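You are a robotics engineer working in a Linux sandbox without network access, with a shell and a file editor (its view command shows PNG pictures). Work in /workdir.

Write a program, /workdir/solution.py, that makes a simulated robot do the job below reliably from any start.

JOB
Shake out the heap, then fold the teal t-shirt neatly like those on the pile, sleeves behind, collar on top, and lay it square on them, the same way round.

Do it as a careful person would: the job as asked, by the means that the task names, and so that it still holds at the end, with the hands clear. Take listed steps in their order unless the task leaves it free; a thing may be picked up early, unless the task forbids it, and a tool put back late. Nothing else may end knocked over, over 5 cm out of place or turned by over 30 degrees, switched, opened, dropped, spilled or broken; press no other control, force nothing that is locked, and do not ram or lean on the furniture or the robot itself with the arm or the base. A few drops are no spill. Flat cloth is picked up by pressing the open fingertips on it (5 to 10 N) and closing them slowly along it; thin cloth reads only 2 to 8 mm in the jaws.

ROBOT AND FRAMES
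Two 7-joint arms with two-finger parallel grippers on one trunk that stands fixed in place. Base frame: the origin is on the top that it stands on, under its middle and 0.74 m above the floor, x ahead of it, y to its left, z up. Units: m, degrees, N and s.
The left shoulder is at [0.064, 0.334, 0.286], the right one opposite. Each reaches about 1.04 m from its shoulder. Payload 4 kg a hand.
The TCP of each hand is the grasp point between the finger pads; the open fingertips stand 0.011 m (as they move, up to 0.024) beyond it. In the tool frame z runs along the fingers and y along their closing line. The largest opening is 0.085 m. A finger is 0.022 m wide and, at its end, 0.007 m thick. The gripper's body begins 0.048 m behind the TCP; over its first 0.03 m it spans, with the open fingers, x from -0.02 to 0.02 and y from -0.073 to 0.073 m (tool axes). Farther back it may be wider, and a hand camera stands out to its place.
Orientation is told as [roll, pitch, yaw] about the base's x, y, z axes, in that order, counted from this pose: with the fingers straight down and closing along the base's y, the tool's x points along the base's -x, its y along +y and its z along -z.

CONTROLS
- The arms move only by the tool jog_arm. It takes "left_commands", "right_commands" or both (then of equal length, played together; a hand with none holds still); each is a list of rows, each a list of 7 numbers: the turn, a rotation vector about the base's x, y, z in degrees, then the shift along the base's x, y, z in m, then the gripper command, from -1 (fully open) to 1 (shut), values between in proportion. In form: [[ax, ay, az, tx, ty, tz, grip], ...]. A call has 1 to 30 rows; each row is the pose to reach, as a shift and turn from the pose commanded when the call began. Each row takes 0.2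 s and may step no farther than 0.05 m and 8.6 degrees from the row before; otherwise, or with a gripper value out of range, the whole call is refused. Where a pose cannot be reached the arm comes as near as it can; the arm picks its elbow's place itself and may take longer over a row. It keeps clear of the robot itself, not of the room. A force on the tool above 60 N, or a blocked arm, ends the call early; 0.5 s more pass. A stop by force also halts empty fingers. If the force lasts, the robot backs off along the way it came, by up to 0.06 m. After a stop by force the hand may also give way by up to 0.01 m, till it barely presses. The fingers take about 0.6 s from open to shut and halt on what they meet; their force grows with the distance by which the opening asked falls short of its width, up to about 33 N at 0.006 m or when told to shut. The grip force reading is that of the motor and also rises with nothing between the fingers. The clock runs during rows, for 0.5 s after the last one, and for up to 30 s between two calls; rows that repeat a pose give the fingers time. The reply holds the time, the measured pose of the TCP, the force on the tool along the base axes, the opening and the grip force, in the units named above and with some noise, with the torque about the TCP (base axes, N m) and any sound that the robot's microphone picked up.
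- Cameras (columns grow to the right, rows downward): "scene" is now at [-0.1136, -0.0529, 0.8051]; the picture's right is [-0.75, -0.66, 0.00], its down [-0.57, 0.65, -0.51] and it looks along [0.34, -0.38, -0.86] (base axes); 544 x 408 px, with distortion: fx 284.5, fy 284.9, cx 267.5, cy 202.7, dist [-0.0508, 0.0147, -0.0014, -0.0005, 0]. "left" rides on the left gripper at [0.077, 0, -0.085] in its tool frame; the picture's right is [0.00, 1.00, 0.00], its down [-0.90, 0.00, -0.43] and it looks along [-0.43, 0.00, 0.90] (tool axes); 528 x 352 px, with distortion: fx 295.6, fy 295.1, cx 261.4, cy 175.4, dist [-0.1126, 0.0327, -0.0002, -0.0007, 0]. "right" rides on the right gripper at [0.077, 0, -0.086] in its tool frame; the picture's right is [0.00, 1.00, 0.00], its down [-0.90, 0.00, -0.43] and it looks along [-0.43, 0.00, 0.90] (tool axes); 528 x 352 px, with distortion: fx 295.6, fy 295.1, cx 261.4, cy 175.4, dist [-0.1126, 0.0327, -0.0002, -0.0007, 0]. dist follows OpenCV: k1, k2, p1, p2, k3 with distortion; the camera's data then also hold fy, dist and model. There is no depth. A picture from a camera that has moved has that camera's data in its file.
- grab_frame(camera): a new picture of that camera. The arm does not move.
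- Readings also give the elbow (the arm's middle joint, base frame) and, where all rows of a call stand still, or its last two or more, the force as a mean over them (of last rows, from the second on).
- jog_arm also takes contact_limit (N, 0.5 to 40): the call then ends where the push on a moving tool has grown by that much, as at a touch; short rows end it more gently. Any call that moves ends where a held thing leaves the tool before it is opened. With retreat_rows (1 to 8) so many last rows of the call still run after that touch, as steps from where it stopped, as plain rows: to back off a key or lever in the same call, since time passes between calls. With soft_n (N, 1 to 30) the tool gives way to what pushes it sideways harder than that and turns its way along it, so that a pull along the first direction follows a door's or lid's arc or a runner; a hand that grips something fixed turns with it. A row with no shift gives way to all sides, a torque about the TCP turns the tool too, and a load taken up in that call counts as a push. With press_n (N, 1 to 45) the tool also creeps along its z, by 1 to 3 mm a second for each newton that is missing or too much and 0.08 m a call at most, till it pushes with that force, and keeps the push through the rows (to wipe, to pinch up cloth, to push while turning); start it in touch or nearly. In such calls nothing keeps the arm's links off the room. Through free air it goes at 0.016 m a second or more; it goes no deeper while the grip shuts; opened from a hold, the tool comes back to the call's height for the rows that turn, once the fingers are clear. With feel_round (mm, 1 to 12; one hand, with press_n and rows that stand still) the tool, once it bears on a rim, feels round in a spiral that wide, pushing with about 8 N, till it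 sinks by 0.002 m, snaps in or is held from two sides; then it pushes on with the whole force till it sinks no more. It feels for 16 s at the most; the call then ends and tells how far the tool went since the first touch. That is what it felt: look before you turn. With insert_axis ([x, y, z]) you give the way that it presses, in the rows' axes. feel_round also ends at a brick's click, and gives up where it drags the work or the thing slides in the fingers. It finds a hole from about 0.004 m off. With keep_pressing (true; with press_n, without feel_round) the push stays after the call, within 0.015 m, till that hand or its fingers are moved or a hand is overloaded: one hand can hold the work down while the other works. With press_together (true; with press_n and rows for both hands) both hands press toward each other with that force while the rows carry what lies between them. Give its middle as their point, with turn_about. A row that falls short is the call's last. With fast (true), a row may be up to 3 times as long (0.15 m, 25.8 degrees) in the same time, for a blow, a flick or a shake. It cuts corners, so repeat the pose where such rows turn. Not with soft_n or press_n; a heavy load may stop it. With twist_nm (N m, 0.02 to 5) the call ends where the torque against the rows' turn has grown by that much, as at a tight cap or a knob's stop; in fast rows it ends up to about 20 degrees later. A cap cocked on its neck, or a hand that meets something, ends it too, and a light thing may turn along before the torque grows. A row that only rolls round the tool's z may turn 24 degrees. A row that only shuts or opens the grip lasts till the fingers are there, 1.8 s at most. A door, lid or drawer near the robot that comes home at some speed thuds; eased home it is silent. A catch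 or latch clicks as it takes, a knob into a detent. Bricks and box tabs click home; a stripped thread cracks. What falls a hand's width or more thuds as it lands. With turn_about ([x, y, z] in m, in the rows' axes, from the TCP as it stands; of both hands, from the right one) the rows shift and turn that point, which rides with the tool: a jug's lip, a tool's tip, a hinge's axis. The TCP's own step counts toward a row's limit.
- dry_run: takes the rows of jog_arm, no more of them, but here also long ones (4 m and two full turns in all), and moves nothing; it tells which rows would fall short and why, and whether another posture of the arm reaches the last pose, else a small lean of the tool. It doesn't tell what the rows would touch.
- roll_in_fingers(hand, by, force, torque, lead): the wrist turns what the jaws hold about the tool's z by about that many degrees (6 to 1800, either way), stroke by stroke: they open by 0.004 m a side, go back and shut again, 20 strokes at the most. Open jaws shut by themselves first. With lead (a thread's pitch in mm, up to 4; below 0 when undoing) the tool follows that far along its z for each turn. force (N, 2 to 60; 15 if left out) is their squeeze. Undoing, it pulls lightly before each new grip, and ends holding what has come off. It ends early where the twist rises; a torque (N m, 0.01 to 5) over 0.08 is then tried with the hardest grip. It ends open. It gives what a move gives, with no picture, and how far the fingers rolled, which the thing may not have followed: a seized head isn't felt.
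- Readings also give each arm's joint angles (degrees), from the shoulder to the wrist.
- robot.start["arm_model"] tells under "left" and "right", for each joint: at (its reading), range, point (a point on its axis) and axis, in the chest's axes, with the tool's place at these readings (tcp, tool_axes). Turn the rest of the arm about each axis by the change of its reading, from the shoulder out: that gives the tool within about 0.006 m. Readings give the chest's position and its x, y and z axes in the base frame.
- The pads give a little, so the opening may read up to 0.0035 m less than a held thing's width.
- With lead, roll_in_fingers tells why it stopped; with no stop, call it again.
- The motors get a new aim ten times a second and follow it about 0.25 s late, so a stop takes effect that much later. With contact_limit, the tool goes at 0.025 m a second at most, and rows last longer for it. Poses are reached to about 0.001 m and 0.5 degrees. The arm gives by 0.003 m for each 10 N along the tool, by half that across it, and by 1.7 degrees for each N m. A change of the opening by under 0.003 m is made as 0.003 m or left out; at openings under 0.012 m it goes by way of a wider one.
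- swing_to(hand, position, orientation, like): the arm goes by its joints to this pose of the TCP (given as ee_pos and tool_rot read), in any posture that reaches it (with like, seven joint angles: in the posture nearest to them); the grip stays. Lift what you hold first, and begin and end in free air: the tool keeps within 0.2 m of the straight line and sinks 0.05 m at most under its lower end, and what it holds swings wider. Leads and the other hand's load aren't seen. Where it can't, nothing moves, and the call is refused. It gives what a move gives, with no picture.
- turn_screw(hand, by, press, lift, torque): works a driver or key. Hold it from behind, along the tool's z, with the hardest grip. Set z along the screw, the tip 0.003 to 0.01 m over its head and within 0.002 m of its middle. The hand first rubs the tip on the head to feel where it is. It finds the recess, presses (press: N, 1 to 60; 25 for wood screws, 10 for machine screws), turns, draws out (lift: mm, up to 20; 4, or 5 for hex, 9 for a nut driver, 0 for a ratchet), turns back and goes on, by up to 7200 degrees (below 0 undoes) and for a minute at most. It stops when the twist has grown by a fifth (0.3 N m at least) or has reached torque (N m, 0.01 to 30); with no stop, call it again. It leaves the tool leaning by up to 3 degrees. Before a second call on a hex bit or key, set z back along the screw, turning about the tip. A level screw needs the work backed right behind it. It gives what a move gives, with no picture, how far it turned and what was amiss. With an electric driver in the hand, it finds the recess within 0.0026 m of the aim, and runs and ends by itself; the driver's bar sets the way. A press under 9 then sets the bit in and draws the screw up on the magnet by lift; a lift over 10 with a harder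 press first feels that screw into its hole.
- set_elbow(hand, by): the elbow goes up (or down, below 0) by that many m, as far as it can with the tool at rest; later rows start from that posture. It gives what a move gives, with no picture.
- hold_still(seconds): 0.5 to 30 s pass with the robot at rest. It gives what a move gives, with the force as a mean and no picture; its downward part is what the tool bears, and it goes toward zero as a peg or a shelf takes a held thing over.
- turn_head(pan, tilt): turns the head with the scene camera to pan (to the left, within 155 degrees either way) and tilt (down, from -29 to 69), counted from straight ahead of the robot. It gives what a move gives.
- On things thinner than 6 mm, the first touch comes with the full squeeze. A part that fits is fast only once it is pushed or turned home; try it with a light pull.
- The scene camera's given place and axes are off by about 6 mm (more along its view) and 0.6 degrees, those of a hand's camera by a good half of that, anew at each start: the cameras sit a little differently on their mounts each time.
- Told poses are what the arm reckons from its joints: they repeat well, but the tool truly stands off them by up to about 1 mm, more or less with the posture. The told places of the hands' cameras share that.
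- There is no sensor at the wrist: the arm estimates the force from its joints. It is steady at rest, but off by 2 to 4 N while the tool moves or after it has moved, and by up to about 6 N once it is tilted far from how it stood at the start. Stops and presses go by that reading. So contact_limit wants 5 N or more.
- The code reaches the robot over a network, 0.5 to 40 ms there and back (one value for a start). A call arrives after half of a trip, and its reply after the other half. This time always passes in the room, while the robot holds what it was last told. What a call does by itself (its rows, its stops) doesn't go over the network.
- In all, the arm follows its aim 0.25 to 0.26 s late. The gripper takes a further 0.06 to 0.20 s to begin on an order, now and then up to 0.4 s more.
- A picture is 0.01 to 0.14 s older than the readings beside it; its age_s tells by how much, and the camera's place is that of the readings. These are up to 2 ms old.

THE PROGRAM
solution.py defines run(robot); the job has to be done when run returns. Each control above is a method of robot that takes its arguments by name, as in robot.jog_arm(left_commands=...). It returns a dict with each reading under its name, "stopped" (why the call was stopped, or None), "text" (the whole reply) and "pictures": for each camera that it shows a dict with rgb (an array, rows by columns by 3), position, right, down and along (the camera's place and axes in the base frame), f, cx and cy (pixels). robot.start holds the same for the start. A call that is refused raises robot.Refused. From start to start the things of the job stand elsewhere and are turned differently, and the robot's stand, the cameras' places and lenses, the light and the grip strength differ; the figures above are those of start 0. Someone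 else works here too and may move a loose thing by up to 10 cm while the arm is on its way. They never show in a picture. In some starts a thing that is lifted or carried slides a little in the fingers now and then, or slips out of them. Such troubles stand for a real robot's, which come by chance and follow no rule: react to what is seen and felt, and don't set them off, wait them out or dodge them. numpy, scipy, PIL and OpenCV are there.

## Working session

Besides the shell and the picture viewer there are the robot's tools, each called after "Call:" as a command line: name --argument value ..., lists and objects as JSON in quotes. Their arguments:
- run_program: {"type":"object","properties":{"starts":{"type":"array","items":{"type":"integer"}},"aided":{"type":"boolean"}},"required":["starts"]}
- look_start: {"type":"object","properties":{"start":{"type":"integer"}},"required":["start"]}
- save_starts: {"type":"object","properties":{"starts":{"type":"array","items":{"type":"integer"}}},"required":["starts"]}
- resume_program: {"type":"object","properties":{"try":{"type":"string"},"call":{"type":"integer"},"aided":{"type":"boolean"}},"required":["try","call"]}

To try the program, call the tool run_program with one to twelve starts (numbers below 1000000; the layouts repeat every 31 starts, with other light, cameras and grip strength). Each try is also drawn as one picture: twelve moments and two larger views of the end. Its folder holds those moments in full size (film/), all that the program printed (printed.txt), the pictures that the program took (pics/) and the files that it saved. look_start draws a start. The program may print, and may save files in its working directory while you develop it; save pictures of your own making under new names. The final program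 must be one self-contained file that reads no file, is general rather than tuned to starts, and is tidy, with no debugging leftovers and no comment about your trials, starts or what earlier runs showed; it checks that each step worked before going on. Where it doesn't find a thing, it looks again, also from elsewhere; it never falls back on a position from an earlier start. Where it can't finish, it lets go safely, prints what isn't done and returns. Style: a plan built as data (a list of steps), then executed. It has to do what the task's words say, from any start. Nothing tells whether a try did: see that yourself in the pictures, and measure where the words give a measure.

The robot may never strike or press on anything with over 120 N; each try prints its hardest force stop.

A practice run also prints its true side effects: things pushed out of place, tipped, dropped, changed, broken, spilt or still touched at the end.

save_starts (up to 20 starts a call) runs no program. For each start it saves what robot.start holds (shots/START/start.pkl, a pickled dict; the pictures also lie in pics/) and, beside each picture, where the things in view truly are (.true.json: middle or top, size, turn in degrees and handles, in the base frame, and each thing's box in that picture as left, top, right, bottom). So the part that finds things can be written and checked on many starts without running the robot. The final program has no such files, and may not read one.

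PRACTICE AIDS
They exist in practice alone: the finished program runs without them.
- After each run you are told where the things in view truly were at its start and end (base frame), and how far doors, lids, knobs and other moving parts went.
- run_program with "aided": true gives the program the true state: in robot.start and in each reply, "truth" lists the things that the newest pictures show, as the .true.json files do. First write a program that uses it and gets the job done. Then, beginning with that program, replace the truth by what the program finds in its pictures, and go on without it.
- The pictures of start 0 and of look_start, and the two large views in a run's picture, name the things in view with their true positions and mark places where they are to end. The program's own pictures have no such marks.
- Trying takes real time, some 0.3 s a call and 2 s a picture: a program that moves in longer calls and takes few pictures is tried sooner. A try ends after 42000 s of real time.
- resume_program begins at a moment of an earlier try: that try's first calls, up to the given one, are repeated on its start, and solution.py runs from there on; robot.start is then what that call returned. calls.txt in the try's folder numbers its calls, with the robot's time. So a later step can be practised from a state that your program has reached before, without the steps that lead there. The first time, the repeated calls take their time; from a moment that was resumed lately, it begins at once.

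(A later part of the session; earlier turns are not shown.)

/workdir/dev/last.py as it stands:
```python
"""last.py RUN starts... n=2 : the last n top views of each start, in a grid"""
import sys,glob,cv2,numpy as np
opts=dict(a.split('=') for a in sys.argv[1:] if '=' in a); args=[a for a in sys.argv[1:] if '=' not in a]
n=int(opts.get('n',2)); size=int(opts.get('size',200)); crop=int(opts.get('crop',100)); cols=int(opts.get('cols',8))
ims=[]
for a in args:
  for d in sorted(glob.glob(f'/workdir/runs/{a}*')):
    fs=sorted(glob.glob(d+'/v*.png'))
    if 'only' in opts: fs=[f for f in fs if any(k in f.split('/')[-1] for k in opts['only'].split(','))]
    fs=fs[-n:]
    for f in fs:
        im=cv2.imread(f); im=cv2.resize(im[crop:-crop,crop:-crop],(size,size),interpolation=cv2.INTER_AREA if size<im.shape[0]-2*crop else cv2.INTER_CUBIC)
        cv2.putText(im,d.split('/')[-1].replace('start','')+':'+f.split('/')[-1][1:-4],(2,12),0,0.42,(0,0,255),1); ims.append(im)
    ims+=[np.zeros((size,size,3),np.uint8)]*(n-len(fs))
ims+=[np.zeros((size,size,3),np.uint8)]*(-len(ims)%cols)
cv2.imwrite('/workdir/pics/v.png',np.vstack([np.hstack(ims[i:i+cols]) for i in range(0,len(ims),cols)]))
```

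```bash
cd /workdir; python3 dev/last.py 023 n=3 only=size,check size=300 crop=105 cols=6; python3 dev/carry.py 023 | cut -c1-260; cat runs/023_start229/log.txt | cut -c1-220
```

```text
== 023_start222
  box 0.21 0.192 pinch [[-85, 59], [-85, -61]] [('0.0085', '20'), ('0.0067', '29')] 
  before hem [[98, 28], [86, -23]] neck [108, -2] corners [[-100, -85], [95, -93], [107, 80], [-96, 87]] top 0.048
  after  hem [[106, 107], [83, -31]] neck [82, 1] corners [[101, 114], [-113, 87], [-111, -85], [45, -103]] top 0.043 0.3
   RESULT 0.023, -0.033, 0.006, 1.0, 0.340
== 023_start224
  box 0.235 0.174 pinch [[-98, 60], [-98, -60]] [('0.0085', '9'), ('0.0088', '11')] 
  before hem [[49, 14], [38, -26]] neck [105, 10] corners [[106, 65], [-111, 77], [-109, -94], [98, -94]] top 0.037
  after  hem [[77, 55], [53, -32]] neck [99, 34] corners [[100, -94], [81, 115], [-122, 73], [-103, -94]] top 0.038 0.29
   RESULT 0.014, -0.006, 0.026, 9.0, 0.132
== 023_start226
  box 0.227 0.163 pinch [[-93, 60], [-93, -60]] [('0.0068', '14'), ('0.0077', '10')] 
  before hem [[86, 19], [71, -2]] neck [107, 13] corners [[-104, -71], [108, -66], [112, 72], [-104, 81]] top 0.036
  after  hem [[96, 22], [97, -27]] neck [111, 28] corners [[100, -78], [105, 98], [-96, 86], [-95, -64]] top 0.036 0.26
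   RESULT 0.016, 0.004, 0.031, 0.0, 0.128
== 023_start229
  box 0.205 0.16 pinch [[-80, 50], [-80, -50]] [('0.0080', '18'), ('0.0092', '23')] 
  before hem [[89, 25], [76, -3]] neck [79, -1] corners [[-103, -77], [94, -72], [87, 86], [-99, 76]] top 0.044
  after  hem [[85, 24], [65, -39]] neck [89, -9] corners [[87, 78], [-106, 83], [-119, -72], [67, -100]] top 0.036 0.25
   RESULT 0.011, -0.017, 0.002, -3.0, 0.198
== 023_start230
  box 0.219 0.193 pinch [[71, 66], [71, -66]] [('0.0060', '32'), ('0.0067', '35')] 
  before hem [[81, 14], [83, -25]] neck [111, -13] corners [[-98, -87], [88, -96], [105, 78], [-91, 96]] top 0.048
  after  hem [[65, 28], [59, -34]] neck [90, -7] corners [[86, -82], [79, 87], [-113, 89], [-99, -99]] top 0.045 0.28
   RESULT 0.018, -0.003, -0.002, 2.0, 0.124
== 023_start232
  box 0.22 0.16 pinch [[-90, 61], [-90, -60]] [('0.0063', '24'), ('0.0084', '15')] 
  before hem [[104, 21], [59, 13]] neck [99, 23] corners [[97, 75], [-101, 85], [-106, -67], [95, -62]] top 0.041
  after  hem [[113, 84], [67, -2]] neck [91, 44] corners [[98, -77], [113, 84], [-105, 84], [-97, -71]] top 0.044 0.25
   RESULT 0.017, -0.007, 0.041, 13.0, 0.164
== 023_start234
  box 0.222 0.198 pinch [[72, 66], [72, -66]] [('0.0104', '40'), ('0.0084', '14')] 
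  before hem [[92, 40], [83, -27]] neck [119, 10] corners [[-101, -81], [87, -81], [101, 106], [-90, 106]] top 0.043
  after  hem [[68, 44], [52, -33]] neck [97, 16] corners [[95, 97], [-102, 120], [-124, -66], [84, -61]] top 0.033 0.29
   RESULT 0.024, 0.003, 0.021, -6.0, 0.142
== 023_start240
  box 0.216 0.198 pinch [[69, 65], [70, -66]] [('0.0065', '14'), ('0.0047', '45')] 
  before hem [[86, 12], [83, -59]] neck [108, 11] corners [[-104, -98], [89, -102], [99, 87], [-106, 86]] top 0.038
  after  hem [[-138, 17], [67, -77]] neck [84, -5] corners [[94, 78], [-126, 71], [-102, -102], [85, -90]] top 0.049 0.31
   RESULT 0.030, 0.008, 0.019, 2.0, 0.127
== 023_start242
  box 0.228 0.168 pinch [[-95, 60], [-95, -60]] [('0.0075', '19'), ('0.0084', '25')] 
  before hem [[82, 23], [54, -14]] neck [107, -2] corners [[120, 42], [-111, 66], [-115, -74], [95, -73]] top 0.042
  after  hem [[81, 35], [61, -34]] neck [96, 16] corners [[87, -85], [101, 71], [-123, 58], [-114, -81]] top 0.038 0.25
   RESULT 0.011, -0.011, 0.004, 3.0, 0.096
== 023_start244
  box 0.217 0.185 pinch [[-87, 50], [-87, -50]] [('0.0084', '25'), ('0.0076', '26')] 
  before hem [[83, 32], [71, -30]] neck [105, 14] corners [[-98, -89], [100, -78], [101, 90], [-106, 86]] top 0.037
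  after  hem [[87, 64], [60, -59]] neck [97, 24] corners [[75, -111], [76, 121], [-103, 86], [-111, -94]] top 0.036 0.3
   RESULT 0.032, -0.011, 0.020, 1.0, 0.138
   0.0     0 variant 12 {'sleeve_crease': -0.022, 'hem_crease': -0.013, 'fold_t': 0.05, 'fold_inset': 0.022, 'fold_gap': 0.075, 'fold_end': 0.016}
   0.0     0 STEP ready after call 0
  15.9    10 STEP find after call 2
  15.9    11    truth own [[0.613, 0.141, 0.001], [0.62, 0.068, 0.002], [0.513, 0.017, 0.001], [0.695, 0.114, 0.001]] neck [0.589, -0.02, 0.005] top 0.109 open 0.21
  23.4    24    truth own [[0.613, 0.141, 0.001], [0.62, 0.068, 0.002], [0.513, 0.017, 0.001], [0.695, 0.114, 0.001]] neck [0.589, -0.02, 0.005] top 0.109 open 0.21
  23.4    24    look v01_find.png left eye [0.571, -0.064, 0.502]
  26.8    27    truth own [[0.613, 0.141, 0.001], [0.62, 0.068, 0.002], [0.513, 0.017, 0.001], [0.695, 0.114, 0.001]] neck [0.589, -0.02, 0.005] top 0.109 open 0.21
  26.8    27    look v02_find.png left eye [0.474, -0.152, 0.442]
  26.8    27    route 0.0 r at [0.519, -0.21] yaw 0 lean 0/0
  38.6    37    STOP jog_arm stopped in row 4 (right hand): the force on the tool changed by as much as was asked; the commanded pose now lies on the
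  39.6    39    STOP jog_arm stopped in row 1 (right hand): the force on the tool changed by as much as was asked; the commanded pose now lies on the
  41.1    41    felt 0.04
  41.1    41    box [0.521, -0.211] -88.446 0.22 0.187 sticks 0.001
  41.1    41    pile [0.521, -0.211] -88.446 0.22 0.187 0.04
  41.1   331    lays {True: ([0.115, -0.002], 21.554, True, False, 23.213), False: ([0.649, 0.213], -158.446, False, False, 20.385), 'shaken': ([0.212, 0.121], -28.446, True, False, 9.478)} place [0.521, -0.211]
  41.1   331 STEP shake after call 16
  74.2   353    truth own [[0.613, 0.141, 0.001], [0.62, 0.068, 0.002], [0.513, 0.017, 0.001], [0.695, 0.114, 0.001]] neck [0.589, -0.02, 0.005] top 0.109 open 0.21
  74.2   353    look v03_shake.png left eye [0.607, 0.059, 0.382]
  74.2   354    route 2.2 l at [0.695, 0.116] yaw 30 lean 0/19 r at [0.526, 0.016] yaw 30 lean 6/30
  82.3   361    shift left 0.009
  83.7   362    shift right 0.004
  93.4   641    regrip l w0.0060 g11 z0.029 F[-0.6, 0.3, 1.6] r w0.0048 g23 z0.027 F[1.0, -0.3, 5.4]
  93.4   641    pinched l w0.0060 g11 z0.029 F[-0.6, 0.3, 1.6] r w0.0048 g23 z0.027 F[1.0, -0.3, 5.4]
 102.9   902    STOP jog_arm stopped in row 5 (left hand): the force on the tool changed by as much as was asked; the commanded pose now lies on the 
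 102.9   902    taut 0.431 l w0.0052 g23 z0.352 F[-2.4, -4.6, -1.6] r w0.0048 g23 z0.351 F[1.3, 2.3, -1.0]
 112.0  1099 STEP room after call 32
 112.0  1099 STEP spread after call 32
 120.4  1106    truth own [[0.307, 0.268, 0.002], [0.163, -0.017, 0.007], [0.369, -0.19, 0.003], [0.56, 0.133, 0.016]] neck [0.369, 0.042, 0.003] top 0.042 open 0.65
 120.4  1106    look v04_spread.png right eye [0.376, 0.049, 0.56]
 120.4  1106    front up True
 120.4  1107    route 5.3 l at [0.298, 0.243] yaw 233 lean 12/30 r at [0.179, 0.006] yaw 63 lean 0/8
 134.6  1116    shift left 0.006
 135.3  1117    shift right 0.004
 139.8  1170    pinched l w0.0036 g22 z0.028 F[0.3, -1.6, 9.3] r w0.0027 g23 z0.026 F[0.7, -1.0, 7.9]
 144.8  1249    STOP jog_arm stopped in row 3 (right hand): the force on the tool changed by as much as was asked; the commanded pose now lies on the
 144.8  1249    taut 0.295 l w0.0032 g23 z0.473 F[0.7, -4.1, -0.8] r w0.0024 g23 z0.471 F[-1.9, 2.1, -1.3]
 154.3  1366 STEP measure after call 48
 157.7  1368    swing_to right 0.03 [47.0, -11.4, 13.9, 97.9, -19.8, 72.3, 69.8]
 159.0  1369    truth own [[0.482, 0.294, 0.018], [0.588, 0.009, 0.017], [0.314, -0.181, 0.002], [0.18, 0.237, 0.014]] neck [0.143, -0.001, 0.002] top 0.031 open 0.97
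 159.0  1369    look v05_measure.png right eye [0.273, -0.039, 0.56]
 159.0  1370    outline s -0.001 0.441 0.03:-116/102 0.06:-171/165 0.12:-225/213 0.18:-156/205 0.24:-154/160 0.30:-156/158 0.36:-161/154 0.40:-164/152
 159.0  1370 STEP left side after call 51
 159.0  1370    route 2.2 r at [0.168, 0.196] yaw 24 lean 12/35 l at [0.471, 0.276] yaw 24 lean 0/35
 172.9  1379    shift right 0.006
 174.3  1381    shift left 0.009
 178.6  1431    pinched l w0.0027 g22 z0.026 F[-0.4, -0.7, 8.4] r w0.0048 g9 z0.028 F[-0.1, -1.1, 6.5]
 184.5  1521    elbow off right 0.187 twist -3 [-22.0, 34.1, -67.1, 127.4, -5.2, 27.4, -9.7]
 189.3  1524    swing_to right 0.032 [41.9, -13.5, 11.3, 99.0, -20.2, 74.4, 71.7]
 190.8  1526    truth own [[0.537, 0.188, 0.012], [0.588, 0.009, 0.017], [0.314, -0.181, 0.002], [0.282, 0.006, 0.015]] neck [0.145, 0.004, 0.002] top 0.031 open 0.71
 190.8  1526    look v06_leftside.png right eye [0.263, -0.057, 0.561]
 190.8  1526    outline s 0.002 0.448 0.03:-111/77 0.06:-171/81 0.12:-225/77 0.18:-155/75 0.24:-153/77 0.30:-157/79 0.36:-159/79 0.40:-165/77
 190.8  1526 STEP right side after call 63
 190.8  1526    route 2.0 r at [0.32, -0.15] yaw 24 lean 0/25 l at [0.559, 0.028] yaw 24 lean 0/35
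 199.0  1533    shift right 0.006
 200.4  1534    shift left 0.011
 204.3  1580    pinched l w0.0024 g23 z0.026 F[-1.1, 0.5, 7.2] r w0.0036 g9 z0.026 F[-0.6, -4.5, 9.7]
 210.4  1656    elbow off left 0.13 twist 27 [-32.5, 33.0, -45.9, 113.0, -17.4, 27.6, -14.1]
 221.2  1664    truth own [[0.536, 0.184, 0.013], [0.535, 0.152, 0.011], [0.19, 0.099, 0.022], [0.274, 0.026, 0.013]] neck [0.146, 0.005, 0.002] top 0.033 open 0.46
 221.2  1664    look v07_rightside.png left eye [0.355, 0.032, 0.562]
 221.2  1664    outline s 0.006 0.449 0.03:-70/76 0.06:-72/80 0.12:-70/78 0.18:-72/76 0.24:-76/76 0.30:-77/76 0.36:-82/74 0.40:-86/72
 221.2  1664 STEP trim after call 76
 221.2  1664    outline s 0.0 0.44 0.03:-79/69 0.06:-80/72 0.12:-76/73 0.18:-75/71 0.24:-77/75 0.30:-75/78 0.36:-78/78 0.40:-81/79
 221.2  1664    outline s 0.0 0.44 0.03:-79/69 0.06:-80/72 0.12:-76/73 0.18:-75/71 0.24:-77/75 0.30:-75/78 0.36:-78/78 0.40:-81/79
 221.2  1664 STEP half after call 76
 221.2  1664    outline s -0.0 0.441 0.03:-76/72 0.06:-77/75 0.12:-73/75 0.18:-74/73 0.24:-76/76 0.30:-74/78 0.36:-79/77 0.40:-81/77
 221.2  1665    route 13.1 l at [0.141, 0.067] yaw 292 lean 0/11 r at [0.187, -0.048] yaw 307 lean 30/35
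 229.2  1671    swing_to right 0.038 [18.9, 12.5, -24.8, 130.8, -29.9, 39.3, -72.3]
 229.9  1672    shift left 0.006
 231.1  1673    shift right 0.006
 233.4  1690    elbow off right 0.161 twist -86 [4.9, 48.4, -39.8, 138.9, -41.2, 2.4, -46.2]
 239.5  1818    elbow off right 0.165 twist -87 [4.7, 48.6, -40.6, 139.1, -41.3, 1.6, -46.1]
 242.4  1893    regrip l w0.0040 g23 z0.030 F[0.1, -1.1, -0.1] r w0.0040 g22 z0.029 F[1.0, 0.4, 7.9]
 242.4  1893    pinched l w0.0040 g23 z0.030 F[0.1, -1.1, -0.1] r w0.0040 g22 z0.029 F[1.0, 0.4, 7.9]
 248.7  2019 STEP fetch after call 86
 252.6  2022    truth own [[0.546, 0.194, 0.008], [0.548, 0.164, 0.007], [0.469, 0.18, 0.009], [0.492, 0.102, 0.022]] neck [0.55, 0.167, 0.036] top 0.044 open 0.23
 252.6  2022    look v08_fetch.png right eye [0.521, -0.21, 0.5]
 252.6  2022    box [0.522, -0.215] -88.31 0.219 0.188 sticks 0.001
 252.6  2022    pile [0.522, -0.215] -88.31 0.219 0.188 0.04
 252.6  2022 STEP size after call 89
 255.8  2025    truth own [[0.546, 0.194, 0.008], [0.548, 0.164, 0.007], [0.469, 0.18, 0.009], [0.492, 0.102, 0.022]] neck [0.55, 0.167, 0.036] top 0.044 open 0.23 corners [[0.426, 0.013, 0.006], [0.597, 0.112, 0.022], [
 255.8  2025    look v09_size.png left eye [0.466, 0.132, 0.442]
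 255.8  2025    box [0.48, 0.13] 28.609 0.205 0.16 sticks 0.0
 255.8  2025 STEP stack after call 92
 255.8  2026    route 19.5 l at [0.386, 0.136] yaw 119 lean 18/35 r at [0.434, 0.048] yaw 104 lean 24/35
 275.6  2039    swing_to right 0.055 [19.3, 34.1, -18.5, 94.4, -17.4, 45.7, 81.1]
 276.3  2040    shift left 0.013
 277.1  2041    shift right 0.008
 281.7  2135    pinched l w0.0080 g18 z0.032 F[-0.2, 0.4, 7.0] r w0.0092 g23 z0.033 F[0.9, -1.0, 5.8]
 290.9  2344    trace hang ('l', [0.572, -0.333, 0.299], [1.0, -18.0, 30.0]) ('r', [0.47, -0.347, 0.299], [-13.0, -24.0, -25.0]) ('centre', [0.528, -0.349, 0.214]) ('neck', [0.551, -0.388, 0.118]) ('corners', [[0.614, -0
 296.4  2434    elbow off left 0.137 twist 34 [8.1, 51.9, -50.9, 63.7, 21.5, 59.2, -48.9]
 296.4  2434 STEP check after call 104
 308.4  2442    truth own [[0.548, -0.299, 0.052], [0.485, -0.281, 0.053], [0.561, -0.256, 0.05], [0.486, -0.2, 0.063]] neck [0.516, -0.304, 0.05] top 0.078 open 0.25 corners [[0.603, -0.3, 0.047], [0.602, -0.107, 0.062]
 308.4  2442    look v11_check.png right eye [0.522, -0.215, 0.5]
 308.4  2443    RESULT (np.float64(0.011080508484761956), (np.float64(-0.017758074445674343), np.float64(0.0026162145703424186)), np.float64(-3.0), np.float32(0.19865122))
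 314.4  2447    swing_to right 0.049 [-39.5, 45.3, -14.9, 78.9, -16.0, 72.8, -54.0]
 316.5  2449    swing_to right 0.041 [-39.0, 38.8, -14.5, 70.9, -17.0, 86.1, -58.5]
 316.5  2449    route 3.1 r at [0.678, -0.27] yaw 2 lean 9/16 l at [0.37, -0.28] yaw 2 lean 30/40
 338.0  2476    truth own [[0.551, -0.298, 0.051], [0.488, -0.279, 0.053], [0.562, -0.253, 0.05], [0.488, -0.197, 0.063]] neck [0.52, -0.303, 0.049] top 0.078 open 0.25 corners [[0.605, -0.298, 0.055], [0.606, -0.105, 0.
 338.0  2476    look v12_check.png right eye [0.522, -0.214, 0.5]
 338.0  2477    RESULT (np.float64(0.01641571595703055), (np.float64(-0.01999999999999999), np.float64(0.006000000000000125)), np.float64(-4.0), np.float32(0.18219045))
 344.1  2480    swing_to right 0.048 [-39.4, 45.3, -14.5, 78.8, -16.2, 73.1, -53.7]
 346.2  2482    swing_to right 0.041 [-38.7, 38.8, -14.1, 70.7, -17.2, 86.5, -58.3]
 346.2  2482    check says it lies off the pile's edges
 346.2  2482 Traceback (most recent call last):
  File "solution.py", line 1812, in act
    try: return getattr(job,name)(*a)
                ~~~~~~~~~~~~~~~~~^^^^
  File "solution.py", line 1869, in _chk
    raise _Over()
<run_path>._Over

 346.2  2482 TIME CAP
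 346.2  2482 END
```

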